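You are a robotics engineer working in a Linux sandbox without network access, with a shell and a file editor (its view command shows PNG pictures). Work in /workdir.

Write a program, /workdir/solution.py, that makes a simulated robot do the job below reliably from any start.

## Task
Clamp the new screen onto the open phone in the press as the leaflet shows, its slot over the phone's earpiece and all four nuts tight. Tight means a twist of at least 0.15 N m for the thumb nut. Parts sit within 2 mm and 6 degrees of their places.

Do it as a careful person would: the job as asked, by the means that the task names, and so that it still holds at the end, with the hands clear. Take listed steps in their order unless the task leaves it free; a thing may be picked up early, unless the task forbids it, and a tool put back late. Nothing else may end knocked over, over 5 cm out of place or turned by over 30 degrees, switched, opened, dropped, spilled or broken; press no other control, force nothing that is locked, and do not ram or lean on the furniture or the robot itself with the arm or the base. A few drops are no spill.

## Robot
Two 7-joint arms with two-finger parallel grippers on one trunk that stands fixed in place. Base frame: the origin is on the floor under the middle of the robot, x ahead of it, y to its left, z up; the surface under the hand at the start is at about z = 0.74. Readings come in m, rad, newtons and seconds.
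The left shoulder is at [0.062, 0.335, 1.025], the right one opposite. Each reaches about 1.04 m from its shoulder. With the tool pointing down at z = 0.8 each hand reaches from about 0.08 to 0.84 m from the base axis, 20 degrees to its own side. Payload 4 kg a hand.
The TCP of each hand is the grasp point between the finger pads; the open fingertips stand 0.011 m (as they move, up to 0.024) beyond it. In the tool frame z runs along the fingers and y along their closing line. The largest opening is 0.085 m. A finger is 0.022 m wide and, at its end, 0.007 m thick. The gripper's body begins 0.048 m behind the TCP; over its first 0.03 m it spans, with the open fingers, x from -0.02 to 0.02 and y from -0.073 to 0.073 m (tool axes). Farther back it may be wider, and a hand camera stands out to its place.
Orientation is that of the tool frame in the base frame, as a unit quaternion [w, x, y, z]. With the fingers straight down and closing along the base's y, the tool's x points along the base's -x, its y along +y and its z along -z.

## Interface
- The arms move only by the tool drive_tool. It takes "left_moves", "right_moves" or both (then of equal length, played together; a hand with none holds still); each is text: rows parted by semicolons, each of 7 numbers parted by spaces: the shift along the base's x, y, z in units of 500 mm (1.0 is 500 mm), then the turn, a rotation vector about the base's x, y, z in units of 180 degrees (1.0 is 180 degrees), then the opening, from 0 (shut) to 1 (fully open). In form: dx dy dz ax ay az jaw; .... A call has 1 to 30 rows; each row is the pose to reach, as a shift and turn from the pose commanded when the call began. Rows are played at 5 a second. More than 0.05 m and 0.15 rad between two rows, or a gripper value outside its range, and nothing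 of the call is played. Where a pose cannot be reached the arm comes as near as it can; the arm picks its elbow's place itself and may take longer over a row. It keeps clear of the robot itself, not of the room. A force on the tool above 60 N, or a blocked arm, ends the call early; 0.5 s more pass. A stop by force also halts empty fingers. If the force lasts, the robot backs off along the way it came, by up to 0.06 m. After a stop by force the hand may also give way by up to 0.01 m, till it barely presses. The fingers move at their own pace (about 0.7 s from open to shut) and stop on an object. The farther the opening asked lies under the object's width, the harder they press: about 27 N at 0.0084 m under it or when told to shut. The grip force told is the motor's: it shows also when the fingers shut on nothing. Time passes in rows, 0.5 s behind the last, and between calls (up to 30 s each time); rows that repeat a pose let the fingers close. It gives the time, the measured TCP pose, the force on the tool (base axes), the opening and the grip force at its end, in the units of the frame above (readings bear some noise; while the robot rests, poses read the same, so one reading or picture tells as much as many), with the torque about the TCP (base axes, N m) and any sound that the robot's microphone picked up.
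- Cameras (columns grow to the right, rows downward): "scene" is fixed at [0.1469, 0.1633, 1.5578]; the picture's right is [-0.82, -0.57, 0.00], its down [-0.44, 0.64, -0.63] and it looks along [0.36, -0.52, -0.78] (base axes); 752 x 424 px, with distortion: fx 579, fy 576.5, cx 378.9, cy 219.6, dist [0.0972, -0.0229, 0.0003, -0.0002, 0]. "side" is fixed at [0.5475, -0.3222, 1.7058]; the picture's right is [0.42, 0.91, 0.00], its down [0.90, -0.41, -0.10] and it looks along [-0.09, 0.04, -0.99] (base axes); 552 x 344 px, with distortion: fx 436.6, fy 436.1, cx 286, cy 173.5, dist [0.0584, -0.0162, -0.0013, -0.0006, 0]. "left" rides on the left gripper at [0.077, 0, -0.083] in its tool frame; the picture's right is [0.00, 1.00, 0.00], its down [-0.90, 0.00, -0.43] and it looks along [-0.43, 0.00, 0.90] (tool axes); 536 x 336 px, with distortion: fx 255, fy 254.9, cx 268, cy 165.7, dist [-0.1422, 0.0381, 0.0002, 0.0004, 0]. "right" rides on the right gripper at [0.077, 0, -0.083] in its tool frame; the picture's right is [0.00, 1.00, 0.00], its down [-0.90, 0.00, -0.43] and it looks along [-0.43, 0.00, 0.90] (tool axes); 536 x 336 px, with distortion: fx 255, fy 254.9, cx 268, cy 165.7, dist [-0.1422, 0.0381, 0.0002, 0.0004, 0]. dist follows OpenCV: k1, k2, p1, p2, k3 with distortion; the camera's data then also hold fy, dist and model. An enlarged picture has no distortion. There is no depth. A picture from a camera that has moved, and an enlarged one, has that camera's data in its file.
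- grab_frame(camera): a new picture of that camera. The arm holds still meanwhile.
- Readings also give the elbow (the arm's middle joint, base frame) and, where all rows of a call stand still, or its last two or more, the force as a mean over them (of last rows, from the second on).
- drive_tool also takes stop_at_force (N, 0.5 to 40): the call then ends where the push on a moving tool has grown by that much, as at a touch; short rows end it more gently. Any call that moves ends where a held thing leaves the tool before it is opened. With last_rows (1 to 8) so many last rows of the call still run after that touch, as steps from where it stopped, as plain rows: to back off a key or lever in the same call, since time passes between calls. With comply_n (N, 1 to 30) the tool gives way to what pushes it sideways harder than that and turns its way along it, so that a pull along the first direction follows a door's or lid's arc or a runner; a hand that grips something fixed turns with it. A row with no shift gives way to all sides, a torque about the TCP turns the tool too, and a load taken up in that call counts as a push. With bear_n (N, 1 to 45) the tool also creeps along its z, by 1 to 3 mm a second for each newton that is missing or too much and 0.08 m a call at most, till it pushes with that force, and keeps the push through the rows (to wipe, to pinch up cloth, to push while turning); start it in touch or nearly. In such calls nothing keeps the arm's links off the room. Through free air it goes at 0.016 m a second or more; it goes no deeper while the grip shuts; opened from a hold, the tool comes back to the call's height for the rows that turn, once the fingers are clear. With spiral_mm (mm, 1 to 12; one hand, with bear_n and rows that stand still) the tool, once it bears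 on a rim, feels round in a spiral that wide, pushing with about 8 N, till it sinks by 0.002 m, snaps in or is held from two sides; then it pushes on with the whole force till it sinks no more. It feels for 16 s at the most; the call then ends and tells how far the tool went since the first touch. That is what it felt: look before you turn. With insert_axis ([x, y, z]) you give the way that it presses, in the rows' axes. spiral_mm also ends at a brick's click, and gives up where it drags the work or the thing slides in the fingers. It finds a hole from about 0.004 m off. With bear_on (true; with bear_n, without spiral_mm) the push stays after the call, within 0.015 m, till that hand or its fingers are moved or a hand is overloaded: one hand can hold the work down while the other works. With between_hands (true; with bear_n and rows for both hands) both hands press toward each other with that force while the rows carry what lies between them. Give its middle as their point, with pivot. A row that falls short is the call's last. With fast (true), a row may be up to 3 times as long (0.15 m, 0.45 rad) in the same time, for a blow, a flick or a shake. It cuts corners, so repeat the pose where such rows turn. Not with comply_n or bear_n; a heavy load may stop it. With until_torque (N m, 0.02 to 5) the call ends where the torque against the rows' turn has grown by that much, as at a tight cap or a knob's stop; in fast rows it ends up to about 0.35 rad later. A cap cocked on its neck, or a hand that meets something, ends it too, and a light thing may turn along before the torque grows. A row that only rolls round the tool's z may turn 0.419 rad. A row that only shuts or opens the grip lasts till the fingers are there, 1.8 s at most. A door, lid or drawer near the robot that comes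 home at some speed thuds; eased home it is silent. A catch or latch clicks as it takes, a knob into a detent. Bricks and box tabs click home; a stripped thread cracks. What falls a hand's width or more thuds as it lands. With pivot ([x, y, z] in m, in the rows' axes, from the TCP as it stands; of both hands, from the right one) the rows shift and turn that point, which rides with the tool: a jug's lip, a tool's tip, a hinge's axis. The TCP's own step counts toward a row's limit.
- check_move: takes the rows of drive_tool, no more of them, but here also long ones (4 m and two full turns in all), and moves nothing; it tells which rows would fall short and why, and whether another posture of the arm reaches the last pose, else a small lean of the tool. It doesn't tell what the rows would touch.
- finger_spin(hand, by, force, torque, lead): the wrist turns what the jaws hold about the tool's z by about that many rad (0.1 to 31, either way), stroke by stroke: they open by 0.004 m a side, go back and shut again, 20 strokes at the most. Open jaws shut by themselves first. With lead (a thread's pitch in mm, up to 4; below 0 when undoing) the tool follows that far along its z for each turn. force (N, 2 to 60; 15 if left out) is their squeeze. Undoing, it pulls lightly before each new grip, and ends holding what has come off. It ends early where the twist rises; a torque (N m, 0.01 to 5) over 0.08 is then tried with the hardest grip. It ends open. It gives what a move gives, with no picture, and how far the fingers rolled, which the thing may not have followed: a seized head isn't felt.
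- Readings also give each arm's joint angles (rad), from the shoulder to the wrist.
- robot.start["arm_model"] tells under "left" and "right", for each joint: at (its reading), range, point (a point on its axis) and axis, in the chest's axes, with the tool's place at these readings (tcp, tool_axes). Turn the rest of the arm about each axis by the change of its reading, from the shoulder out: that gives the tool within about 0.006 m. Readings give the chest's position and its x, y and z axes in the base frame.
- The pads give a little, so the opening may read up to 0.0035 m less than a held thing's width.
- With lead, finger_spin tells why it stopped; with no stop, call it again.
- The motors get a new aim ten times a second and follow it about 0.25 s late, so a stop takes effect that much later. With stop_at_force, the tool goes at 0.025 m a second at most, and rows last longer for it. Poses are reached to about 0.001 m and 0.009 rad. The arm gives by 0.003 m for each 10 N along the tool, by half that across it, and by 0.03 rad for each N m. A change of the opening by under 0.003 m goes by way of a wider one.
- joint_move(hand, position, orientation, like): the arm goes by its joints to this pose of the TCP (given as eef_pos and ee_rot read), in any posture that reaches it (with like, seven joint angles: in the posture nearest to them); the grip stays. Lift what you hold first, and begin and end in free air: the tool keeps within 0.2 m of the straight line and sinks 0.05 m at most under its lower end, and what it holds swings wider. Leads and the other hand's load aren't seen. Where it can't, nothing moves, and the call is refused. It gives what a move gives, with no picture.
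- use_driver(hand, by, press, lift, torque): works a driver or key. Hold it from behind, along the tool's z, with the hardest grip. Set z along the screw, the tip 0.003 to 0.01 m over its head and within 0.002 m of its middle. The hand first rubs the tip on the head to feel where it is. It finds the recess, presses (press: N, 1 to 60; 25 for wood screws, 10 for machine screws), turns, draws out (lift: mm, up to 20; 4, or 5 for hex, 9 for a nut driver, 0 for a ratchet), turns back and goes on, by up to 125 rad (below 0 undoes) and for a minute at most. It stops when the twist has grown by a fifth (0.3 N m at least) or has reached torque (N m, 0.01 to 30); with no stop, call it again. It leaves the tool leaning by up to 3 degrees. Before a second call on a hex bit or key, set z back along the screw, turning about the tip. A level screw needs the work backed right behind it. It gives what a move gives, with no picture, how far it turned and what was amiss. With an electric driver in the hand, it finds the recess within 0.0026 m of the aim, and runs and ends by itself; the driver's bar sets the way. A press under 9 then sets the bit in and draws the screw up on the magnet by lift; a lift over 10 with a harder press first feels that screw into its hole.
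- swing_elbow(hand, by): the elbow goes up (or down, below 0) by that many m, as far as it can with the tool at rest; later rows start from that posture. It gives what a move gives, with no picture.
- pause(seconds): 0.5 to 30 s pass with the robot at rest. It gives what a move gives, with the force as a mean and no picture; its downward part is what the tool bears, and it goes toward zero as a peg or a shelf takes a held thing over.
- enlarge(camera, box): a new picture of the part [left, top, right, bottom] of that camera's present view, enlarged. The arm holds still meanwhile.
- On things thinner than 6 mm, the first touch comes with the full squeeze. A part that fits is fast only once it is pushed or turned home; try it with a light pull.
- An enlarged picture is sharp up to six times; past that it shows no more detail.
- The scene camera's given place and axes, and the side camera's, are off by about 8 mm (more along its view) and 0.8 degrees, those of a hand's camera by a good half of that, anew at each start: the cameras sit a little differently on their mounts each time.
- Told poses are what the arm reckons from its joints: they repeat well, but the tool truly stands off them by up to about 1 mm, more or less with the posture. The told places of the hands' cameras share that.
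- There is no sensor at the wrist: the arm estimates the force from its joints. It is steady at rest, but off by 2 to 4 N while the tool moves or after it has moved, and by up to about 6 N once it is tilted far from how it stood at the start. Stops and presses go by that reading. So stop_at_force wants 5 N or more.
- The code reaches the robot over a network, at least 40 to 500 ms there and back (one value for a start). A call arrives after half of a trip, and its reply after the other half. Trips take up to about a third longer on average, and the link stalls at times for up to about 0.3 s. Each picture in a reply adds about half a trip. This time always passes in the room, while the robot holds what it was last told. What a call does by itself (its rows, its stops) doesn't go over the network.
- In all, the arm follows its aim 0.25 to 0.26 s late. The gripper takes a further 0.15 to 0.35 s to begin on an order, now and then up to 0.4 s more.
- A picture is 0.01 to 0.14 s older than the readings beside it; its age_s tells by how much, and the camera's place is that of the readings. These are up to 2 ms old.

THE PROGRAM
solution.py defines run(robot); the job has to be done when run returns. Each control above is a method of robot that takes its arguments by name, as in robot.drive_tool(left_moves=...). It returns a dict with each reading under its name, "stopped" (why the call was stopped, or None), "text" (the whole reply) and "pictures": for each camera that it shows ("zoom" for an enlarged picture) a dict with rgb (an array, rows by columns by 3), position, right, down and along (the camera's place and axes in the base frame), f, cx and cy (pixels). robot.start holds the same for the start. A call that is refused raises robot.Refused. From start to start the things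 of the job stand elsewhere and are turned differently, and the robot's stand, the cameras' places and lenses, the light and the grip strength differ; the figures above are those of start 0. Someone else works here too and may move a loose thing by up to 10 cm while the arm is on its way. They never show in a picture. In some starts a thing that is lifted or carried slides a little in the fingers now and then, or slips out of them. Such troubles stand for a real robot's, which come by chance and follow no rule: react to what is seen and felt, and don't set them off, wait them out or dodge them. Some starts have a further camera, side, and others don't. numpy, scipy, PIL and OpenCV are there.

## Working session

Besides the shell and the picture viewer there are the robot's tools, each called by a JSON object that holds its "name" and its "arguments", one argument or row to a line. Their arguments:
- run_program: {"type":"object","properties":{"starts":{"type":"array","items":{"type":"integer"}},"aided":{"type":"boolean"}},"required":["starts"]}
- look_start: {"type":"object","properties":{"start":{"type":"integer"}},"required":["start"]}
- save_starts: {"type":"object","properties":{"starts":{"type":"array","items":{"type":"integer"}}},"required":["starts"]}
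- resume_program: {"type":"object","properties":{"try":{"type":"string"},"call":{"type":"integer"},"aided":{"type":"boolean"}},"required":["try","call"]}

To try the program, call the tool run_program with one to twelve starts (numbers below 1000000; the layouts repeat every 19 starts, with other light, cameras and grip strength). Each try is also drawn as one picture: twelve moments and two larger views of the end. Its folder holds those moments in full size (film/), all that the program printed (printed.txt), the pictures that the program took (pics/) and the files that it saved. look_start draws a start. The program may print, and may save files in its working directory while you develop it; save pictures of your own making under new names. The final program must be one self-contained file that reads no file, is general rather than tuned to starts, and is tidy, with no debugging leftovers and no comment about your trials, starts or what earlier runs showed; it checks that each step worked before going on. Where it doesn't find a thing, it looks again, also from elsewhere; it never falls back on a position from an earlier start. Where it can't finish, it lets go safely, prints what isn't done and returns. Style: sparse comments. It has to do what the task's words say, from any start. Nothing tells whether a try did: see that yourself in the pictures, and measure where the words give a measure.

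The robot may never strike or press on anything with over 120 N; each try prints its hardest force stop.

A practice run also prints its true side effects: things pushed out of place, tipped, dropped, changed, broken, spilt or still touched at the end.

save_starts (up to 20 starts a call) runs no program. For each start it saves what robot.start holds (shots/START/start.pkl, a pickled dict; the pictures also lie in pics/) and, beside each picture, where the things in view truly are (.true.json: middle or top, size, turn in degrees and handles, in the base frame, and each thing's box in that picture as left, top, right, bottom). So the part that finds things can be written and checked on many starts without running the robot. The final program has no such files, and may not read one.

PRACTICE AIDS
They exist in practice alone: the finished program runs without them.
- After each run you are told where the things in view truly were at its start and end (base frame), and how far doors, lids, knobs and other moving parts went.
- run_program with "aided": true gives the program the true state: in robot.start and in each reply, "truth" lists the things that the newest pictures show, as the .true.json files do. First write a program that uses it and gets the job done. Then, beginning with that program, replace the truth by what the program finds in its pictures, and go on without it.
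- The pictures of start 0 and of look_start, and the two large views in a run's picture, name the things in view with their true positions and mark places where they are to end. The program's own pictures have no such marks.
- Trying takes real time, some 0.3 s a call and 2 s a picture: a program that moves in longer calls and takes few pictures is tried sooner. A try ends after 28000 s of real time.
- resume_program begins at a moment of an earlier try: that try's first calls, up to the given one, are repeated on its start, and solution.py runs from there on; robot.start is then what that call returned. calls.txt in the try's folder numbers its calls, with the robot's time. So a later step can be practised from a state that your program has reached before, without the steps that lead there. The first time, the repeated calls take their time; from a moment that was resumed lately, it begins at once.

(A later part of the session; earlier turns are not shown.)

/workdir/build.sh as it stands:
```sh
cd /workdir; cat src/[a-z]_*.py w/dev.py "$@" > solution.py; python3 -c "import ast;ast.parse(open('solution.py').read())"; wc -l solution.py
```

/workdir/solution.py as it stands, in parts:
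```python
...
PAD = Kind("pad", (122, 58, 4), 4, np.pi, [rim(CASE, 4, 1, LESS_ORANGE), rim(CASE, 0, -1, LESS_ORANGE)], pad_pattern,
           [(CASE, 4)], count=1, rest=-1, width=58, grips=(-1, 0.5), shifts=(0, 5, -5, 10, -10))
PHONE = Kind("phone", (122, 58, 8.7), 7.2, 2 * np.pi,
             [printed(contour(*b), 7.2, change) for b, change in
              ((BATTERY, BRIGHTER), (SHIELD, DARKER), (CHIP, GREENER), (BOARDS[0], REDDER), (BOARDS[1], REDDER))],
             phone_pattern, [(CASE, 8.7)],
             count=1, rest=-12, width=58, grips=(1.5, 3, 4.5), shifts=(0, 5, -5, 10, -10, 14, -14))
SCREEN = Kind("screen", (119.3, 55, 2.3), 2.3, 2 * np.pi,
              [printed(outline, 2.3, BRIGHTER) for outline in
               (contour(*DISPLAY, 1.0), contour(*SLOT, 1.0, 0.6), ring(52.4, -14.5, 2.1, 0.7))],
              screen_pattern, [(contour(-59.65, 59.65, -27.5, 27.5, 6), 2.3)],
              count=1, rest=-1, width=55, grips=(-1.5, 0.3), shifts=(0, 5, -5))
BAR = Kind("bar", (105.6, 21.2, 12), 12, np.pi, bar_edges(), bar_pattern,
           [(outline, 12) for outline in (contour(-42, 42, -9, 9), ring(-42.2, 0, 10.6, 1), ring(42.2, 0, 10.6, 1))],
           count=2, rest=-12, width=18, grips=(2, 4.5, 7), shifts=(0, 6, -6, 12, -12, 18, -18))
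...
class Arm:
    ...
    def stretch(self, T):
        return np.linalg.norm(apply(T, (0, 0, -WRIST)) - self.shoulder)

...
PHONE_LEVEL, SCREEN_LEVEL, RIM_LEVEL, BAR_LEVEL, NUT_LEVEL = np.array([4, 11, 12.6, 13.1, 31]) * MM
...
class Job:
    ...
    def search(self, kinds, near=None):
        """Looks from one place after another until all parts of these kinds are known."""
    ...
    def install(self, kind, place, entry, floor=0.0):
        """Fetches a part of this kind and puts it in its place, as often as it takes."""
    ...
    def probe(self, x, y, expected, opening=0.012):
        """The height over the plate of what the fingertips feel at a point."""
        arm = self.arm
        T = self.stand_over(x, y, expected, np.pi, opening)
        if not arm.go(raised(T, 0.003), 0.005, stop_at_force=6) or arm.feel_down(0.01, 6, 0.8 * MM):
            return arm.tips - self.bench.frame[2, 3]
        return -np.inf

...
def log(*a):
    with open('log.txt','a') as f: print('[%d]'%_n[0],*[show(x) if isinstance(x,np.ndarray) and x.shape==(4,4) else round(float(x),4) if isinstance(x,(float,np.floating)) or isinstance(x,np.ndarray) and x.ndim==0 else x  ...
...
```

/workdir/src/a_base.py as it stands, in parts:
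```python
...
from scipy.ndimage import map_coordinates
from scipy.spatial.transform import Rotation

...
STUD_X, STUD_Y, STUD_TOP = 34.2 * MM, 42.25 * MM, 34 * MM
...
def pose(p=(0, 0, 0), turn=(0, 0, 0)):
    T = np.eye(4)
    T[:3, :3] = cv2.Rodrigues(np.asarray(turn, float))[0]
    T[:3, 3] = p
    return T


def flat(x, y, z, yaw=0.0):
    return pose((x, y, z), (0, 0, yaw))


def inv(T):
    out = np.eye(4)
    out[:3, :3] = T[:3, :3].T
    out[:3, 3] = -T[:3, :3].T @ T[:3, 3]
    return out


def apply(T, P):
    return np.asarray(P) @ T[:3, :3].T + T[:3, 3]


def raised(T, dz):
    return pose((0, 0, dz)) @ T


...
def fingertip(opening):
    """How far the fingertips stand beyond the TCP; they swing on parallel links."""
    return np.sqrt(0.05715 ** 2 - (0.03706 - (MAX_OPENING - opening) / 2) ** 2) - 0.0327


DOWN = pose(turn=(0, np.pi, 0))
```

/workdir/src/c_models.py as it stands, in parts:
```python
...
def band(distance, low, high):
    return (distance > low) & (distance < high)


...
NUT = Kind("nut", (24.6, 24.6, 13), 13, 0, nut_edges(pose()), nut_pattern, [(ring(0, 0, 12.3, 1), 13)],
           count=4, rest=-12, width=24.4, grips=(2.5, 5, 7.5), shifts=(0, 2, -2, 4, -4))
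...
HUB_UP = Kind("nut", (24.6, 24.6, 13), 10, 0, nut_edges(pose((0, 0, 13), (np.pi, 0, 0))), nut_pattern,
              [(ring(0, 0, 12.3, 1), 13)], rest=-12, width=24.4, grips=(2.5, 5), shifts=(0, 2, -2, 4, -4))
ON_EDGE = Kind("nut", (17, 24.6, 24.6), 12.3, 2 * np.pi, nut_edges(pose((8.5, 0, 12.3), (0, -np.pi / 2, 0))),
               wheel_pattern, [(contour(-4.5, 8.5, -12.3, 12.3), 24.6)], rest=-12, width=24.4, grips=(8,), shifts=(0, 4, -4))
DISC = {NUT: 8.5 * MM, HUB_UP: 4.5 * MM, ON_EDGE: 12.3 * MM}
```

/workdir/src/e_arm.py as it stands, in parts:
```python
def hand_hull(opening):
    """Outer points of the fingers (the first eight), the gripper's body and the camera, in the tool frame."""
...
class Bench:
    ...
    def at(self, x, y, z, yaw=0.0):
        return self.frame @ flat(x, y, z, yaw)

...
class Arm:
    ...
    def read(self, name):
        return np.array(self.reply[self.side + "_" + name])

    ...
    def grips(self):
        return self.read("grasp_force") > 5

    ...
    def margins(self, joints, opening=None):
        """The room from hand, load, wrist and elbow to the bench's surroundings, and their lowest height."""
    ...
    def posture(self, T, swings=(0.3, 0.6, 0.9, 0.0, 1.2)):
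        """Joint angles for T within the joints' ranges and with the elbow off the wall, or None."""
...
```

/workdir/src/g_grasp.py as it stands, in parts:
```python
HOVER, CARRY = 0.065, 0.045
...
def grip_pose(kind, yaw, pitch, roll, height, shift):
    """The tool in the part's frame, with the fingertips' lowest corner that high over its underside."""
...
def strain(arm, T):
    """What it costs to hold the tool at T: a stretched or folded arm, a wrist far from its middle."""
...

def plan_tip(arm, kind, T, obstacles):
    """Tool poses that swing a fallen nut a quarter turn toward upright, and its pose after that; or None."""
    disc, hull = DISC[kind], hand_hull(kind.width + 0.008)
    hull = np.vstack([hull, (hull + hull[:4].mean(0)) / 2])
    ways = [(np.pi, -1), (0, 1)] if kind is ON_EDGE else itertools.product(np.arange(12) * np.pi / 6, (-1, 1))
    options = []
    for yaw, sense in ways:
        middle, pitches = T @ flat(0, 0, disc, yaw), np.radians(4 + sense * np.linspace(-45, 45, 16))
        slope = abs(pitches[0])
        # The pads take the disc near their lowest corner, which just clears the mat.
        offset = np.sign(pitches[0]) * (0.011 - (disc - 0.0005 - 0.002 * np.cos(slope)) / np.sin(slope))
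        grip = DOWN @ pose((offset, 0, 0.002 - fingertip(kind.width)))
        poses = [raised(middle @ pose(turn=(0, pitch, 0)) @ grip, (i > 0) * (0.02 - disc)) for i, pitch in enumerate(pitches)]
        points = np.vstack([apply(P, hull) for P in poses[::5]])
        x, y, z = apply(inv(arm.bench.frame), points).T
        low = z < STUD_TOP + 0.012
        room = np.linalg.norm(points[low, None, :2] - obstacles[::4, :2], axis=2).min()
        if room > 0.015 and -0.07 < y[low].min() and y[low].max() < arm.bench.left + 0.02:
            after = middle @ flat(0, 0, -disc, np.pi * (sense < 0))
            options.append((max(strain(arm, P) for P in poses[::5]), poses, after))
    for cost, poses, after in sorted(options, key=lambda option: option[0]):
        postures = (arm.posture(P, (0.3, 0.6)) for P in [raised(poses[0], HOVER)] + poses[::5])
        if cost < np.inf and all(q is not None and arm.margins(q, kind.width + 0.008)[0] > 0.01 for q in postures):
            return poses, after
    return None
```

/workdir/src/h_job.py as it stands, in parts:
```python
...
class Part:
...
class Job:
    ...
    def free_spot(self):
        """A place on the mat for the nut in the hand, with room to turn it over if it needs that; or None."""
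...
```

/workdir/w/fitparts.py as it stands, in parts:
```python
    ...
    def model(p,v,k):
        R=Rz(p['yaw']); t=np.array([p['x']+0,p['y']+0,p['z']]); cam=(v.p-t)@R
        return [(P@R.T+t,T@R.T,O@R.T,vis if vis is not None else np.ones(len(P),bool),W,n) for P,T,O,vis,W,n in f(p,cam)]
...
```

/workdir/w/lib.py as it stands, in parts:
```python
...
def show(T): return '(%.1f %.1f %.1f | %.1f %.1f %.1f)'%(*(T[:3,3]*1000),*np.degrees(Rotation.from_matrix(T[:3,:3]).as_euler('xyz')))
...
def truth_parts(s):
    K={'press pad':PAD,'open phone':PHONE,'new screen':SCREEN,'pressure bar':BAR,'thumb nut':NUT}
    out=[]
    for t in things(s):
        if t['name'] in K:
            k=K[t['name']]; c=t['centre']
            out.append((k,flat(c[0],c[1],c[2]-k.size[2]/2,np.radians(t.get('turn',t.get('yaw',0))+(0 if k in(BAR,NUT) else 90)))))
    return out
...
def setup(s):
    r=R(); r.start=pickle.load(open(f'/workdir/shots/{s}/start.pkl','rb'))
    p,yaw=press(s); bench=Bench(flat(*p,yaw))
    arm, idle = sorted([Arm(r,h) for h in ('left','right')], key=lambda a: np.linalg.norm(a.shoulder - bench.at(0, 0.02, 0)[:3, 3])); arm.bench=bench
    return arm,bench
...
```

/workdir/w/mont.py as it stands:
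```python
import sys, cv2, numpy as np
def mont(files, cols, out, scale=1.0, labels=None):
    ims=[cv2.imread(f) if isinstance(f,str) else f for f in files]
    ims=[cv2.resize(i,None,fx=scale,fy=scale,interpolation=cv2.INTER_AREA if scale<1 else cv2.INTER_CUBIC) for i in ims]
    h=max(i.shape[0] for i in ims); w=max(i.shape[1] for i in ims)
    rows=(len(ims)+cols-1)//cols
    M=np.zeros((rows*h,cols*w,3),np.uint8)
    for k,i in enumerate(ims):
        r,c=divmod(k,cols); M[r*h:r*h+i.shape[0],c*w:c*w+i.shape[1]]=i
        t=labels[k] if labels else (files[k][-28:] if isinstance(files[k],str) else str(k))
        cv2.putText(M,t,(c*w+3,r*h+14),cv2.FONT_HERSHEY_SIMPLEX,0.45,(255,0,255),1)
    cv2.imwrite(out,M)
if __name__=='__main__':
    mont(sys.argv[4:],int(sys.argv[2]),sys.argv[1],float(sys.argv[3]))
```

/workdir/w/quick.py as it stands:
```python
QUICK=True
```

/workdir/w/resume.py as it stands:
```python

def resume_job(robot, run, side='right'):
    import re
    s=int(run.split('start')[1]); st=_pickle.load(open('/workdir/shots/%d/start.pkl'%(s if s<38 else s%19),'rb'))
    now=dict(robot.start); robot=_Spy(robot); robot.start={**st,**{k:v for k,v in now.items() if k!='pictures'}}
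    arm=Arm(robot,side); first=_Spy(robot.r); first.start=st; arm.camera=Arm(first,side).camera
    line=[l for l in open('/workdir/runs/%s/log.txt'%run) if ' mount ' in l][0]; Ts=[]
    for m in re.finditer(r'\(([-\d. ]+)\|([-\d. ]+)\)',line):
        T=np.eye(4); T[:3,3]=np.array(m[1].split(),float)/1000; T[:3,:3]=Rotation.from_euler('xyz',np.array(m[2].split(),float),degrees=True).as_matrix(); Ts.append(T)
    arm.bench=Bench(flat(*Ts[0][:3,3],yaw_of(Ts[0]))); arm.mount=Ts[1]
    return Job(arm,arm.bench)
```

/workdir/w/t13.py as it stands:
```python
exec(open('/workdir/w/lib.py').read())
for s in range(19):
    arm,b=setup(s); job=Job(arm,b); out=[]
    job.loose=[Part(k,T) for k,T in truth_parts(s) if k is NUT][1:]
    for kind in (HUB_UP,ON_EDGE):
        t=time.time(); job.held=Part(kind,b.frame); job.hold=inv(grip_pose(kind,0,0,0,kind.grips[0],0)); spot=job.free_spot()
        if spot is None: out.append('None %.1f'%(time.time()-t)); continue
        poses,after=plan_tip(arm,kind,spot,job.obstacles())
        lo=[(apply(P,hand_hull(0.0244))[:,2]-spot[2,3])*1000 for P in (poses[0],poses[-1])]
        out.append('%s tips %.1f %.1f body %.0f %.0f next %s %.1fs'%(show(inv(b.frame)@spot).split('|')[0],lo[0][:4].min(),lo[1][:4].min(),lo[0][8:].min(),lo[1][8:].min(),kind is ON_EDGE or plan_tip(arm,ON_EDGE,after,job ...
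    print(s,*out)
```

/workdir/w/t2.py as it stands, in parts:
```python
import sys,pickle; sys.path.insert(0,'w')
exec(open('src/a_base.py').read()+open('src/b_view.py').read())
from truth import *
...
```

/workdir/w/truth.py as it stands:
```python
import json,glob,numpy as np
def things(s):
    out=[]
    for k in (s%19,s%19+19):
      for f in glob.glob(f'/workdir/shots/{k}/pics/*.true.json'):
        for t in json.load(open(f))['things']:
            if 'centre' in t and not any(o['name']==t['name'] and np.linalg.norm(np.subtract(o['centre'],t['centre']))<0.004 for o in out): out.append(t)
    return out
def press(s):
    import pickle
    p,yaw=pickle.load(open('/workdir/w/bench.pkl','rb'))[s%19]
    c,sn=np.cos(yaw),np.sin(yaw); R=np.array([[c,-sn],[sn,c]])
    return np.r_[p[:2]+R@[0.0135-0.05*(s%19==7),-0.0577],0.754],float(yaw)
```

```bash
cd /workdir && cat > w/t14.py <<'E'
exec(open('/workdir/w/lib.py').read())
import collections
for s in (1,2,8,9,14,18,4,5):
    arm,b=setup(s); job=Job(arm,b)
    job.loose=[Part(k,T) for k,T in truth_parts(s) if k is NUT][1:]
    print(s,'press',show(b.frame),'shoulder in press',apply(inv(b.frame),arm.shoulder)*1000,[tuple(np.round(apply(inv(b.frame),p.T[:3,3])[:2]*1000)) for p in job.loose])
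    obstacles=job.obstacles()
    kind=HUB_UP; why=collections.Counter()
    for x,y in SPOTS:
        T=b.at(x,y,kind.rest)
        if np.linalg.norm(obstacles[:, :2] - T[:2, 3], axis=1).min()<0.032: why['spot']+=1; continue
        disc, hull = DISC[kind], hand_hull(kind.width + 0.008)
        hull = np.vstack([hull, (hull + hull[:4].mean(0)) / 2])
        for yaw,sense in itertools.product(np.arange(12) * np.pi / 6, (-1, 1)):
            middle, pitches = T @ flat(0, 0, disc, yaw), np.radians(4 + sense * np.linspace(-45, 45, 16))
            slope = abs(pitches[0])
            offset = np.sign(pitches[0]) * (0.011 - (disc - 0.0005 - 0.002 * np.cos(slope)) / np.sin(slope))
            grip = DOWN @ pose((offset, 0, 0.002 - fingertip(kind.width)))
            poses = [raised(middle @ pose(turn=(0, pitch, 0)) @ grip, (i > 0) * (0.02 - disc)) for i, pitch in enumerate(pitches)]
            points = np.vstack([apply(P, hull) for P in poses[::5]])
            X,Y,Z = apply(inv(arm.bench.frame), points).T
            low = Z < STUD_TOP + 0.012
            room = np.linalg.norm(points[low, None, :2] - obstacles[::4, :2], axis=2).min()
            if room<=0.015: why['room']+=1; continue
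            if not(-0.07 < Y[low].min() and Y[low].max() < arm.bench.left + 0.02): why['y']+=1; continue
            if max(strain(arm, P) for P in poses[::5])==np.inf: why['strain']+=1; continue
            qs=[arm.posture(P, (0.3, 0.6)) for P in [raised(poses[0], HOVER)] + poses[::5]]
            if any(q is None for q in qs): why['posture']+=1; continue
            if any(arm.margins(q, kind.width + 0.008)[0] <= 0.01 for q in qs): why['margin']+=1; continue
            why['ok']+=1
    print('  ',dict(why))
print(arm.model['range'])
E
python3 w/t14.py
```

```text
1 press (620.5 -354.7 754.0 | 0.0 0.0 0.0) shoulder in press [-563.6   20.3  270.9] [(np.float64(-163.0), np.float64(145.0)), (np.float64(-91.0), np.float64(-8.0)), (np.float64(-147.0), np.float64(92.0))]
   {'room': 324, 'spot': 6, 'y': 93, 'strain': 15}
2 press (470.5 -354.7 754.0 | 0.0 0.0 0.0) shoulder in press [-410.37   19.22  270.9 ] [(np.float64(-156.0), np.float64(240.0)), (np.float64(-132.0), np.float64(79.0)), (np.float64(-147.0), np.float64(-11.0))]
   {'spot': 8, 'strain': 26, 'room': 284, 'y': 71, 'margin': 1, 'posture': 2}
8 press (725.8 294.6 754.0 | 0.0 0.0 45.0) shoulder in press [-441.57  499.26  270.8 ] [(np.float64(-119.0), np.float64(138.0)), (np.float64(-56.0), np.float64(-75.0)), (np.float64(-180.0), np.float64(142.0))]
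   {'room': 397, 'y': 74, 'spot': 4, 'strain': 8, 'posture': 1}
9 press (570.5 -304.7 754.0 | 0.0 0.0 0.0) shoulder in press [-514.97  -28.58  271.1 ] [(np.float64(-170.0), np.float64(160.0)), (np.float64(-202.0), np.float64(-48.0)), (np.float64(-17.0), np.float64(140.0))]
   {'room': 452, 'spot': 4, 'y': 28}
14 press (470.5 -354.7 754.0 | 0.0 0.0 0.0) shoulder in press [-415.57   23.62  270.9 ] [(np.float64(-99.0), np.float64(273.0)), (np.float64(-107.0), np.float64(-1.0)), (np.float64(-49.0), np.float64(200.0))]
   {'room': 411, 'y': 25, 'strain': 19, 'spot': 5, 'posture': 1}
18 press (570.5 -254.7 754.0 | 0.0 0.0 0.0) shoulder in press [-515.47  -74.78  270.7 ] [(np.float64(-153.0), np.float64(-27.0)), (np.float64(-124.0), np.float64(28.0)), (np.float64(-120.0), np.float64(186.0))]
   {'spot': 8, 'room': 333, 'strain': 9, 'y': 42}
4 press (670.5 -254.7 754.0 | 0.0 0.0 0.0) shoulder in press [-615.7  -74.5  270.7] [(np.float64(-79.0), np.float64(73.0)), (np.float64(-142.0), np.float64(-4.0)), (np.float64(-171.0), np.float64(-53.0))]
   {'spot': 3, 'room': 285, 'strain': 47, 'ok': 2, 'posture': 4, 'y': 166}
5 press (670.5 -254.7 754.0 | 0.0 0.0 0.0) shoulder in press [-615.6  -74.3  270.7] [(np.float64(-176.0), np.float64(79.0)), (np.float64(-62.0), np.float64(277.0)), (np.float64(65.0), np.float64(264.0))]
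   {'room': 447, 'y': 44, 'spot': 2, 'ok': 2, 'strain': 33, 'posture': 2}
[[-3.05  3.05]
 [-2.2   2.2 ]
 [-3.05  3.05]
 [ 0.03  2.53]
 [-3.05  3.05]
 [-2.04  2.04]
 [-3.05  3.05]]
```

View /workdir/start0/pics/000_scene.png

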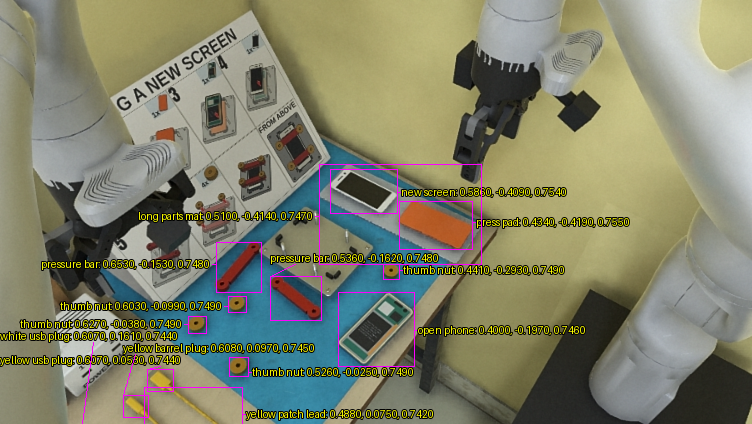

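```bash
cd /workdir && python3 w/t13.py; python3 - <<'E'
exec(open('/workdir/w/lib.py').read())
H=hand_hull(0.0324)
for kind in (HUB_UP,ON_EDGE):
  for p in (-49,-45,-41,-35,-30,30,35,41,45,49,55,60):
    disc=DISC[kind]; slope=abs(np.radians(p))
    offset = np.sign(p) * (0.011 - (disc - 0.0005 - 0.002 * np.cos(slope)) / np.sin(slope))
    grip = DOWN @ pose((offset, 0, 0.002 - fingertip(kind.width)))
    P=flat(0,0,disc)@pose(turn=(0,np.radians(p),0))@grip
    print(p,round(offset*1000,1),apply(P,H)[::2,2]*1000)
E
```

```text
0 (-120.0 110.0 -12.0  tips 0.5 4.9 body 16 33 next True 1.1s (-120.0 190.0 -12.0  tips 0.5 13.9 body 16 42 next True 0.4s
1 None 1.4 (-120.0 220.0 -12.0  tips 0.5 13.9 body 16 42 next True 0.2s
2 None 1.4 (30.0 150.0 -12.0  tips 0.5 13.9 body 16 42 next True 0.4s
3 (-120.0 150.0 -12.0  tips 0.5 4.9 body 16 33 next True 1.4s (-120.0 150.0 -12.0  tips 0.5 13.2 body 29 29 next True 1.3s
4 (-160.0 110.0 -12.0  tips 0.5 6.4 body 29 22 next False 0.1s (-160.0 110.0 -12.0  tips 0.5 13.9 body 16 42 next True 0.1s
5 (-160.0 150.0 -12.0  tips 0.5 6.4 body 29 22 next False 0.3s (-120.0 150.0 -12.0  tips 0.5 13.2 body 29 29 next True 0.8s
6 (-160.0 150.0 -12.0  tips 0.5 6.4 body 29 22 next True 0.1s (-160.0 150.0 -12.0  tips 0.5 13.9 body 16 42 next True 0.1s
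7 (-120.0 150.0 -12.0  tips 0.5 6.4 body 29 22 next True 0.2s (-120.0 150.0 -12.0  tips 0.5 13.2 body 29 29 next True 0.2s
8 None 1.5 (-70.0 220.0 -12.0  tips 0.5 13.9 body 16 42 next True 0.4s
9 None 1.4 None 2.2
10 (-70.0 190.0 -12.0  tips 0.5 6.4 body 29 22 next True 0.2s (-70.0 190.0 -12.0  tips 0.5 13.9 body 16 42 next True 0.0s
11 (-70.0 150.0 -12.0  tips 0.5 6.4 body 29 22 next True 0.2s (-70.0 150.0 -12.0  tips 0.5 13.2 body 29 29 next True 0.1s
12 (-70.0 190.0 -12.0  tips 0.5 6.4 body 29 22 next True 0.6s (-20.0 190.0 -12.0  tips 0.5 13.2 body 29 29 next True 0.4s
13 (-160.0 150.0 -12.0  tips 0.5 4.9 body 16 33 next False 2.2s (-120.0 150.0 -12.0  tips 0.5 13.2 body 29 29 next True 1.4s
14 None 1.8 None 2.5
15 (-160.0 110.0 -12.0  tips 0.5 6.4 body 29 22 next True 0.4s (-160.0 110.0 -12.0  tips 0.5 13.2 body 29 29 next True 0.4s
16 (-160.0 150.0 -12.0  tips 0.5 6.4 body 29 22 next True 1.8s (-160.0 150.0 -12.0  tips 0.5 13.2 body 29 29 next True 1.4s
17 (-160.0 110.0 -12.0  tips 0.5 6.4 body 29 22 next True 0.3s (-160.0 110.0 -12.0  tips 0.5 13.2 body 29 29 next True 0.2s
18 None 1.4 None 1.4
-49 -7.4 [  0.91  17.51  19.34  45.    48.85  79.04  -3.49  11.28  35.19 119.07]
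-45 -7.3 [  0.94  16.5   21.45  45.49  53.57  81.85   6.19  18.92  46.5  120.74]
-41 -7.2 [  0.97  15.4   23.45  45.75  58.03  84.27  15.85  26.47  57.58 121.83]
-35 -6.9 [  1.01  13.63  26.24  45.74  64.19  87.13  30.18  37.55  73.68 122.36]
-30 -6.5 [  1.04  12.04  28.35  45.35  68.79  88.79  41.88  46.48  86.48 121.78]
30 6.5 [ 12.04   1.04  45.35  28.35  88.79  68.79 146.88 121.48 178.48  61.78]
35 6.9 [ 13.63   1.01  45.74  26.24  87.13  64.19 150.63 123.59 179.21  53.53]
41 7.2 [ 15.4    0.97  45.75  23.45  84.27  58.03 153.62 124.88 178.3   43.11]
45 7.3 [ 16.5    0.94  45.49  21.45  81.85  53.57 154.68 124.99 176.6   35.89]
49 7.4 [ 17.51   0.91  45.    19.34  79.04  48.85 155.   124.48 174.05  28.5 ]
55 7.5 [ 18.88   0.86  43.87  16.02  74.1   41.34 154.05 122.6  168.64  17.17]
60 7.5 [ 19.86   0.81  42.56  13.11  69.37  34.73 151.98 120.   162.73   7.59]
-49 2.9 [  0.91  17.51  19.34  45.    48.85  79.04  -3.49  11.28  35.19 119.07]
-45 3.7 [  0.94  16.5   21.45  45.49  53.57  81.85   6.19  18.92  46.5  120.74]
-41 4.7 [  0.97  15.4   23.45  45.75  58.03  84.27  15.85  26.47  57.58 121.83]
-35 6.7 [  1.01  13.63  26.24  45.74  64.19  87.13  30.18  37.55  73.68 122.36]
-30 9.1 [  1.04  12.04  28.35  45.35  68.79  88.79  41.88  46.48  86.48 121.78]
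30 -9.1 [ 12.04   1.04  45.35  28.35  88.79  68.79 146.88 121.48 178.48  61.78]
35 -6.7 [ 13.63   1.01  45.74  26.24  87.13  64.19 150.63 123.59 179.21  53.53]
41 -4.7 [ 15.4    0.97  45.75  23.45  84.27  58.03 153.62 124.88 178.3   43.11]
45 -3.7 [ 16.5    0.94  45.49  21.45  81.85  53.57 154.68 124.99 176.6   35.89]
49 -2.9 [ 17.51   0.91  45.    19.34  79.04  48.85 155.   124.48 174.05  28.5 ]
55 -2.0 [ 18.88   0.86  43.87  16.02  74.1   41.34 154.05 122.6  168.64  17.17]
60 -1.5 [ 19.86   0.81  42.56  13.11  69.37  34.73 151.98 120.   162.73   7.59]
```

```bash
cd /workdir && python3 - <<'E'
import re
p='src/g_grasp.py'; s=open(p).read()
i=s.index('def plan_tip')
s=s[:i]+'''def plan_tip(arm, kind, T, obstacles):
    """Tool poses that swing a fallen nut a quarter turn toward upright, and its pose after that; or None."""
    disc, hull = DISC[kind], hand_hull(kind.width + 0.008)
    faces = ConvexHull(hull).equations
    ways = [(np.pi, -1), (0, 1)] if kind is ON_EDGE else itertools.product(np.arange(12) * np.pi / 6, (-1, 1))
    options = []
    for yaw, sense in ways:
        middle, pitches = T @ flat(0, 0, disc, yaw), np.radians(4 + sense * np.linspace(-45, 45, 16))
        slope = abs(pitches[0])
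        # The pads take the disc near their lowest corner, which just clears the mat.
        offset = np.sign(pitches[0]) * (0.011 - (disc - 0.0005 - 0.002 * np.cos(slope)) / np.sin(slope))
        grip = DOWN @ pose((offset, 0, 0.002 - fingertip(kind.width)))
        poses = [middle @ pose(turn=(0, pitch, 0)) @ grip for pitch in pitches]
        room = min((apply(inv(P), obstacles[::3]) @ faces[:, :3].T + faces[:, 3]).max(1).min() for P in poses[::5])
        _, y, z = np.vstack([apply(inv(arm.bench.frame) @ P, hull) for P in poses[::15]]).T
        if room > 0.006 and band(y[z < 0.012], -0.065, arm.bench.left + 0.02).all():
            poses[1:] = [raised(P, 0.02 - disc) for P in poses[1:]]
            after = middle @ flat(0, 0, -disc, np.pi * (sense < 0))
            options.append((max(strain(arm, P) for P in poses[::5]), poses, after))
    for cost, poses, after in sorted(options, key=lambda option: option[0]):
        postures = (arm.posture(P, (0.3, 0.6)) for P in [raised(poses[0], HOVER)] + poses[::5])
        if cost < np.inf and all(q is not None and arm.margins(q, kind.width + 0.008)[0] > 0.01 for q in postures):
            return poses, after
    return None
'''
open(p,'w').write(s)
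p='src/a_base.py'; s=open(p).read()
s=s.replace('from scipy.spatial.transform','from scipy.spatial import ConvexHull\nfrom scipy.spatial.transform')
open(p,'w').write(s)
E
cat > w/t13.py <<'E'
exec(open('/workdir/w/lib.py').read())
for s in range(19):
  for n in (1,4):
    arm,b=setup(s); job=Job(arm,b); out=[]
    job.loose=[Part(k,T) for k,T in truth_parts(s) if k is NUT][n:]
    job.fitted=[Part(NUT,b.at(x,y,0.025)) for x,y in list(itertools.product((STUD_X,-STUD_X),(STUD_Y,-STUD_Y)))[5-n:]]
    for kind in (HUB_UP,ON_EDGE):
        t=time.time(); job.held=Part(kind,b.frame); job.hold=inv(grip_pose(kind,0,0,0,kind.grips[0],0)); spot=job.free_spot()
        if spot is None: out.append('None %.1f'%(time.time()-t)); continue
        poses,after=plan_tip(arm,kind,spot,job.obstacles())
        out.append('%s next %s %.1fs'%(show(inv(b.frame)@spot).split('|')[0],kind is ON_EDGE or plan_tip(arm,ON_EDGE,after,job.obstacles()) is not None,time.time()-t))
    print(s,n,*out)
E
python3 w/t13.py
```

```text
0 1 (-70.0 150.0 -12.0  next True 0.1s (-70.0 150.0 -12.0  next True 0.1s
0 4 (-70.0 150.0 -12.0  next True 0.2s (-70.0 150.0 -12.0  next True 0.2s
1 1 (-120.0 220.0 -12.0  next True 0.5s (-120.0 220.0 -12.0  next True 0.4s
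1 4 (-70.0 150.0 -12.0  next True 0.2s (-70.0 150.0 -12.0  next True 0.2s
2 1 (-20.0 220.0 -12.0  next False 0.8s (30.0 220.0 -12.0  next True 0.1s
2 4 (-20.0 220.0 -12.0  next False 0.9s (30.0 220.0 -12.0  next True 0.1s
3 1 (-70.0 220.0 -12.0  next False 0.5s (-70.0 220.0 -12.0  next True 0.4s
3 4 (-70.0 220.0 -12.0  next False 0.7s (-70.0 220.0 -12.0  next True 0.5s
4 1 (-160.0 110.0 -12.0  next True 0.2s (-160.0 110.0 -12.0  next True 0.1s
4 4 (-160.0 110.0 -12.0  next True 0.2s (-160.0 110.0 -12.0  next True 0.2s
5 1 (-160.0 150.0 -12.0  next True 0.2s (-160.0 150.0 -12.0  next True 0.2s
5 4 (-160.0 110.0 -12.0  next True 0.2s (-160.0 110.0 -12.0  next True 0.2s
6 1 (-160.0 150.0 -12.0  next True 0.2s (-160.0 150.0 -12.0  next True 0.1s
6 4 (-160.0 150.0 -12.0  next True 0.2s (-160.0 150.0 -12.0  next True 0.1s
7 1 (-160.0 220.0 -12.0  next False 0.1s (-160.0 220.0 -12.0  next True 0.1s
7 4 (-160.0 220.0 -12.0  next True 0.2s (-160.0 220.0 -12.0  next True 0.1s
8 1 (-20.0 220.0 -12.0  next False 0.2s (-20.0 220.0 -12.0  next True 0.1s
8 4 (-120.0 110.0 -12.0  next True 0.1s (-120.0 110.0 -12.0  next True 0.1s
9 1 (-70.0 220.0 -12.0  next False 0.2s (-70.0 190.0 -12.0  next True 0.2s
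9 4 (-70.0 190.0 -12.0  next True 0.2s (-70.0 190.0 -12.0  next True 0.1s
10 1 (-70.0 190.0 -12.0  next True 0.1s (-70.0 190.0 -12.0  next True 0.1s
10 4 (-70.0 190.0 -12.0  next True 0.2s (-70.0 190.0 -12.0  next True 0.1s
11 1 (-70.0 150.0 -12.0  next True 0.2s (-70.0 150.0 -12.0  next True 0.1s
11 4 (-70.0 150.0 -12.0  next True 0.2s (-70.0 150.0 -12.0  next True 0.2s
12 1 (-20.0 150.0 -12.0  next True 0.1s (-20.0 150.0 -12.0  next True 0.1s
12 4 (-20.0 150.0 -12.0  next True 0.2s (-20.0 150.0 -12.0  next True 0.1s
13 1 (-20.0 190.0 -12.0  next True 0.8s (30.0 190.0 -12.0  next True 0.6s
13 4 (-20.0 220.0 -12.0  next False 0.6s (-20.0 220.0 -12.0  next True 0.5s
14 1 (-120.0 190.0 -12.0  next False 0.8s (30.0 220.0 -12.0  next True 0.1s
14 4 (-20.0 220.0 -12.0  next False 0.9s (30.0 220.0 -12.0  next True 0.1s
15 1 (-160.0 110.0 -12.0  next True 0.3s (-160.0 150.0 -12.0  next True 0.2s
15 4 (-160.0 150.0 -12.0  next True 0.2s (-160.0 150.0 -12.0  next True 0.1s
16 1 (-120.0 220.0 -12.0  next True 0.5s (-120.0 220.0 -12.0  next True 0.4s
16 4 (-70.0 150.0 -12.0  next True 0.2s (-70.0 150.0 -12.0  next True 0.2s
17 1 (-160.0 150.0 -12.0  next True 0.1s (-160.0 150.0 -12.0  next True 0.1s
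17 4 (-160.0 150.0 -12.0  next True 0.2s (-160.0 150.0 -12.0  next True 0.1s
18 1 (-70.0 220.0 -12.0  next False 0.3s (-70.0 110.0 -12.0  next True 0.2s
18 4 (-70.0 150.0 -12.0  next True 0.2s (-70.0 150.0 -12.0  next True 0.2s
```

```bash
cd /workdir && sed -E 's/ d\([^)]*\)//g' runs/022_start45/log.txt | grep -nE 'install|seated|lost|nut top|notice nut|bar top|screen top' | cut -c1-200 | head -70; sed -n '305,320p' runs/022_start45/calls.txt | cut -c1-150
```

```text
11:[21]   notice nut 3 [0.87, 0.81, 0.74, 0.41] (-134.2 -73.3 -12.1 | 0.0 -0.0 -0.0) (-104.3 11.5 -12.1 | 0.0 -0.0 -0.0) (-154.1 0.8 -12.1 | 0.0 -0.0 -0.0)
16:[23]   notice nut 4 [0.88, 0.88, 0.78, 0.32, 0.32, 0.28] (-135.0 -74.4 -12.1 | 0.0 -0.0 -0.0) (-107.3 261.2 -16.2 | -8.7 -1.2 2.8)
17:[23] install pad 67.5
22:[26]   notice nut 4 [0.99, 0.92, 0.92, 0.82, 0.82] (-104.6 11.8 -12.1 | 0.1 -0.0 -0.0) (-154.4 1.1 -12.1 | 0.0 -0.0 -0.0) (-134.4 -73.0 -12.1 | 0.0 -0.0 0.0)
32:[46]  seated 0.881 (-0.1 -0.1 -0.7 | -0.0 0.2 0.0)
33:[46] install phone 106.6
37:[49]   notice nut 4 [0.97, 0.97, 0.97, 0.74, 0.65, 0.65] (-104.8 10.6 -12.1 | 0.0 -0.0 0.0) (-134.8 -74.9 -12.1 | 0.0 -0.0 0.0) (-106.9 262.5 -16.3 | -15.8 0.6 2.4) (-154.8 -0.2 -12.1 | 0.0 -0.0 -0
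47:[69]  seated 0.9455 (-0.2 -0.1 -0.2 | -0.0 -0.1 0.1)
48:[69] install screen 139.9
51:[72]   notice nut 4 []
62:[94]  seated 1.0 (0.2 0.8 0.6 | -0.0 0.0 -0.1)
63:[98]  screen top 0.0134
64:[98] install bar 180.8
66:[102]   notice nut 4 []
76:[122]  seated 0.7955 (0.2 0.1 -0.0 | -0.0 0.2 -0.1)
77:[126] bar top 0.0252
78:[126] install bar 227.9
80:[130]   notice nut 4 []
90:[154]  seated 0.75 (0.5 0.1 0.0 | 0.0 0.1 -0.1)
91:[158] bar top 0.0252
92:[158] install nut 281.6
93:[162]   notice nut 4 [0.97, 0.97, 0.94, 0.94, -0.03] (-134.3 -73.3 -12.1 | 0.0 -0.0 0.0) (-154.5 0.9 -12.1 | 0.1 -0.0 -0.0)
103:[185]  seated 0.9028 (0.0 0.1 0.8 | -0.0 -0.4 -0.0)
104:[190]  nut top 0.0443 327.0
106:[202]  nut top 0.0418 410.7
108:[215]  nut top 0.0396 497.6
110:[228]  nut top 0.0384 547.5
111:[228] install nut 547.5
112:[232]   notice nut 3 [0.96, 0.96, 0.92, 0.92] (-104.6 11.4 -12.1 | 0.0 -0.0 0.0) (-154.5 0.6 -12.1 | 0.0 -0.0 -0.0)
122:[252]  seated 0.9306 (0.3 0.4 0.6 | 0.1 -0.2 0.0)
123:[257]  nut top 0.0443 586.9
125:[268]  nut top 0.0419 671.2
127:[281]  nut top 0.0397 757.8
129:[295]  nut top 0.0382 812.9
130:[295] install nut 812.9
131:[299]   notice nut 2 [0.96, 0.96] (-154.4 0.5 -12.1 | 0.0 -0.0 -0.0)
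136:[307]  lost
137:[312]  seated 0.0694 (4.7 -1.6 17.0 | 0.3 1.7 -0.4)
138:[314]  seated 0.0278 (-0.4 -1.6 -3.0 | 0.1 -1.3 -0.9)
139:[314] install nut 845.7
140:[316]   notice nut 2 [0.92, 0.89, 0.88, 0.87, 0.75, 0.64] (-105.3 263.0 -16.7 | -16.8 0.6 2.4) (-146.9 25.1 -12.1 | 0.0 -0.0 0.0)
141:[319]   notice nut 2 [0.68, 0.68] (-146.6 25.4 -12.1 | 0.0 -0.0 0.0)
151:[344] install nut 904.3
152:[348]   notice nut 2 [0.95, 0.95, 0.95, 0.8, 0.79, 0.78] (-146.2 24.6 -12.1 | 0.0 -0.0 11.0) (-105.9 262.9 -17.8 | -16.9 0.8 2.4)
153:[351]   notice nut 2 [0.7, 0.68] (-145.5 25.5 -12.1 | 0.0 -0.0 11.1)
163:[378] install nut 971.9
164:[382]   notice nut 2 [0.96, 0.95, 0.95, 0.87, 0.81, 0.8] (-105.8 263.8 -18.5 | -16.7 1.0 2.3) (-144.2 24.5 -12.1 | 0.1 -0.0 -0.1)
165:[384]   notice nut 2 [0.82, 0.81, 0.81, 0.78, 0.55, 0.54] (-142.6 23.8 -12.1 | 0.0 -0.0 13.5)
166:[386]   notice nut 2 [0.9, 0.89, 0.88, 0.88, 0.87, 0.87] (-109.0 260.0 -17.4 | -16.6 1.2 2.2)
167:[388]   notice nut 2 [0.84, 0.81, 0.74, 0.74, 0.74, 0.74] (-144.2 25.4 -12.1 | 0.0 -0.0 0.1) (-106.1 259.3 -15.4 | -16.3 1.6 2.1)
168:[390]   notice nut 2 [0.99, 0.99, 0.98, 0.98, 0.57, 0.51] (-105.4 260.6 -14.5 | -17.0 1.0 2.3) (-143.8 23.6 -12.1 | 0.1 -0.0 -0.1)
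169:[392]   notice nut 2 [0.83, 0.81, 0.78, 0.6, 0.56, 0.54] (-142.9 22.7 -12.1 | 0.0 -0.0 5.4)
170:[394]   notice nut 2 [0.9, 0.9, 0.9, 0.89, 0.89, 0.79] (-144.4 24.5 -12.1 | 0.0 -0.0 4.9) (-105.3 260.7 -16.1 | -17.1 1.2 2.2)
171:[396]   notice nut 2 [0.76, 0.7, 0.66, 0.65, 0.65, 0.65] (-104.3 261.6 -11.8 | 0.0 -0.0 10.2) (-143.2 27.0 -12.1 | 0.0 -0.0 4.9)
172:[398]   notice nut 2 [0.81, 0.8, 0.8, 0.79, 0.79, 0.78] (-142.0 24.9 -12.1 | 0.0 -0.0 8.8)
173:[400]   notice nut 2 [0.97, 0.97, 0.95, 0.95, 0.94, 0.94] (-143.1 24.7 -12.1 | 0.0 -0.0 0.0)
174:[402]   notice nut 2 [0.89, 0.88, 0.88, 0.86, 0.86, 0.86] (-144.6 25.2 -12.1 | 0.1 -0.0 -13.4)
175:[404]   notice nut 2 [0.86, 0.85, 0.85, 0.84, 0.83, 0.83] (-141.9 24.3 -12.1 | 0.0 -0.0 12.2)
176:[406]   notice nut 2 [0.86, 0.86, 0.75, 0.75, 0.67, 0.56] (-108.4 260.3 -16.7 | -11.3 1.3 10.3) (-142.3 27.2 -12.1 | 0.1 -0.0 -15.4)
177:[408]   notice nut 2 [0.96, 0.95, 0.94, 0.87, 0.86, 0.79] (-105.4 259.5 -15.6 | -14.1 2.3 10.0) (-143.9 26.7 -12.1 | 0.1 -0.0 -15.4)
178:[410]   notice nut 2 [0.97, 0.96, 0.94, 0.94, 0.75, 0.75] (-144.1 24.6 -12.1 | 0.0 -0.0 0.0)
179:[412]   notice nut 2 [0.92, 0.91, 0.88, 0.86, 0.64, 0.64] (-143.2 23.4 -12.1 | 0.0 -0.0 -0.0)
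180:[414]   notice nut 2 [0.91, 0.91, 0.91, 0.91, 0.91, 0.9] (-144.8 25.7 -12.1 | 0.0 -0.0 14.6)
181:[416]   notice nut 2 [0.76, 0.75, 0.75, 0.59, 0.59, 0.55] (-105.3 257.9 -12.5 | -15.4 3.2 9.8)
182:[418]   notice nut 2 [0.92, 0.92, 0.92, 0.88, 0.87, 0.86] (-141.4 26.0 -12.1 | 0.1 -0.0 -12.5)
183:[420]   notice nut 2 [0.96, 0.94, 0.91, 0.9, 0.87, 0.78] (-143.0 25.9 -12.1 | 0.1 -0.0 -11.8) (-105.5 259.3 -13.4 | -16.6 3.1 9.8)
184:[423]   notice nut 2 [0.81, 0.79, 0.65] (-104.3 260.3 -10.6 | -8.4 0.2 -0.0) (-143.7 30.9 -12.1 | 0.1 -0.0 -11.8)
199:[458]  seated 0.875 (0.4 0.3 0.9 | 0.0 -0.3 0.0)
200:[463]  nut top 0.0442 1097.5
202:[477]  nut top 0.0419 1186.3
305 829.9 s drive_tool
306 830.0 s enlarge
307 834.0 s drive_tool
308 835.7 s drive_tool
309 836.5 s drive_tool
310 839.0 s joint_move
311 840.8 s drive_tool
312 841.0 s enlarge
313 845.7 s joint_move
314 845.8 s enlarge
315 850.8 s joint_move
316 851.2 s grab_frame
317 855.4 s drive_tool
318 857.1 s joint_move
319 857.2 s grab_frame
320 858.8 s drive_tool
```

```bash
cd /workdir && cat > w/x4.py <<'E'
def truth(arm,name):
    r=arm.robot.grab_frame(camera='right'); T=r.get('truth'); T=T['things'] if isinstance(T,dict) else T
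    return [(np.round(apply(inv(arm.bench.frame),t['centre'])*1000,1).tolist(),t['yaw']) for t in T if t['name'] in name]
def fill(job,nuts):
    b=job.bench; arm=job.arm
    job.fitted=[Part(PAD,b.at(0,0,0)),Part(PHONE,b.at(0,0,PHONE_LEVEL)),Part(SCREEN,b.at(0,0,SCREEN_LEVEL))]+[Part(BAR,b.at(x,0,BAR_LEVEL,np.pi/2)) for x in (STUD_X,-STUD_X)]
    x,y=max(itertools.product((STUD_X,-STUD_X),(STUD_Y,-STUD_Y)),key=lambda stud: arm.stretch(b.at(*stud,0)@DOWN))
    studs=[(x,y),(-x,-y),(x,-y),(-x,y)]
    job.fitted+=[Part(NUT,b.at(*s,0.0252)) for s in studs[:nuts]]
    return studs
E
cat > w/x5.py <<'E'
def run(robot):
    job=resume_job(robot,'022_start45'); arm=job.arm; b=job.bench
    studs=fill(job,2)
    try:
        job.search([NUT],b.at(-0.14,0.02,0)[:3,3])
        for s in studs[2:]:
            job.install(NUT,b.at(*s,NUT_LEVEL),STUD_TOP)
            log('top',job.probe(*s,0.044))
    except Exception: log(_tb.format_exc())
E
cp solution.py w/sol022.py; sh build.sh w/quick.py w/resume.py w/x4.py w/x5.py
```

```text
1552 solution.py
```

{"name": "resume_program", "arguments": {
  "try": "022_start45",
  "call": 314
}}

```text
start 45: the program ran to its end; ended at 1137 s after 163 calls; force stops 0; side effects: sp nut0 is still touched; picture: runs/023_start45/film.png
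truly, at the start (base frame, m): press pad middle [0.493, -0.413, 0.755], turned -89.0 degrees; open phone middle [0.512, -0.139, 0.746], turned -85.0 degrees; new screen middle [0.645, -0.415, 0.754], turned -93.0 degrees; pressure bar middle [0.622, -0.1, 0.748], turned -78.0 degrees; pressure bar middle [0.69, -0.086, 0.748], turned -91.0 degrees; thumb nut middle [0.466, -0.254, 0.749], turned 82.0 degrees; thumb nut middle [0.515, -0.243, 0.749], turned 7.0 degrees; thumb nut middle [0.486, -0.328, 0.749], turned -121.0 degrees; thumb nut middle [0.515, 0.005, 0.748], turned 60.0 degrees; long parts mat middle [0.569, -0.414, 0.747], turned -91.0 degrees; yellow patch lead middle [0.538, 0.075, 0.742]; white patch lead middle [0.539, 0.183, 0.742]; leaflet middle [0.839, -0.235, 0.875], turned -90.0 degrees
truly, at the end (base frame, m): press pad middle [0.62, -0.255, 0.756], turned -90.0 degrees; open phone middle [0.62, -0.254, 0.762], turned -90.0 degrees; new screen middle [0.621, -0.254, 0.766], turned -90.0 degrees; pressure bar middle [0.586, -0.254, 0.774], turned -90.0 degrees; pressure bar middle [0.654, -0.254, 0.773], turned -90.0 degrees; thumb nut middle [0.586, -0.213, 0.792], turned -155.0 degrees; thumb nut middle [0.586, -0.297, 0.786], turned -11.0 degrees; thumb nut middle [0.654, -0.213, 0.786], turned -91.0 degrees; thumb nut middle [0.654, -0.297, 0.792], turned 44.0 degrees; long parts mat middle [0.569, -0.414, 0.747], turned -91.0 degrees; leaflet middle [0.839, -0.235, 0.875], turned -90.0 degrees; yellow usb plug middle [0.657, 0.053, 0.744], turned -90.0 degrees; yellow patch lead middle [0.538, 0.075, 0.742]; yellow barrel plug middle [0.658, 0.097, 0.745], turned -90.0 degrees; white usb plug middle [0.657, 0.161, 0.744], turned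 -90.0 degrees; white patch lead middle [0.539, 0.183, 0.742]
```

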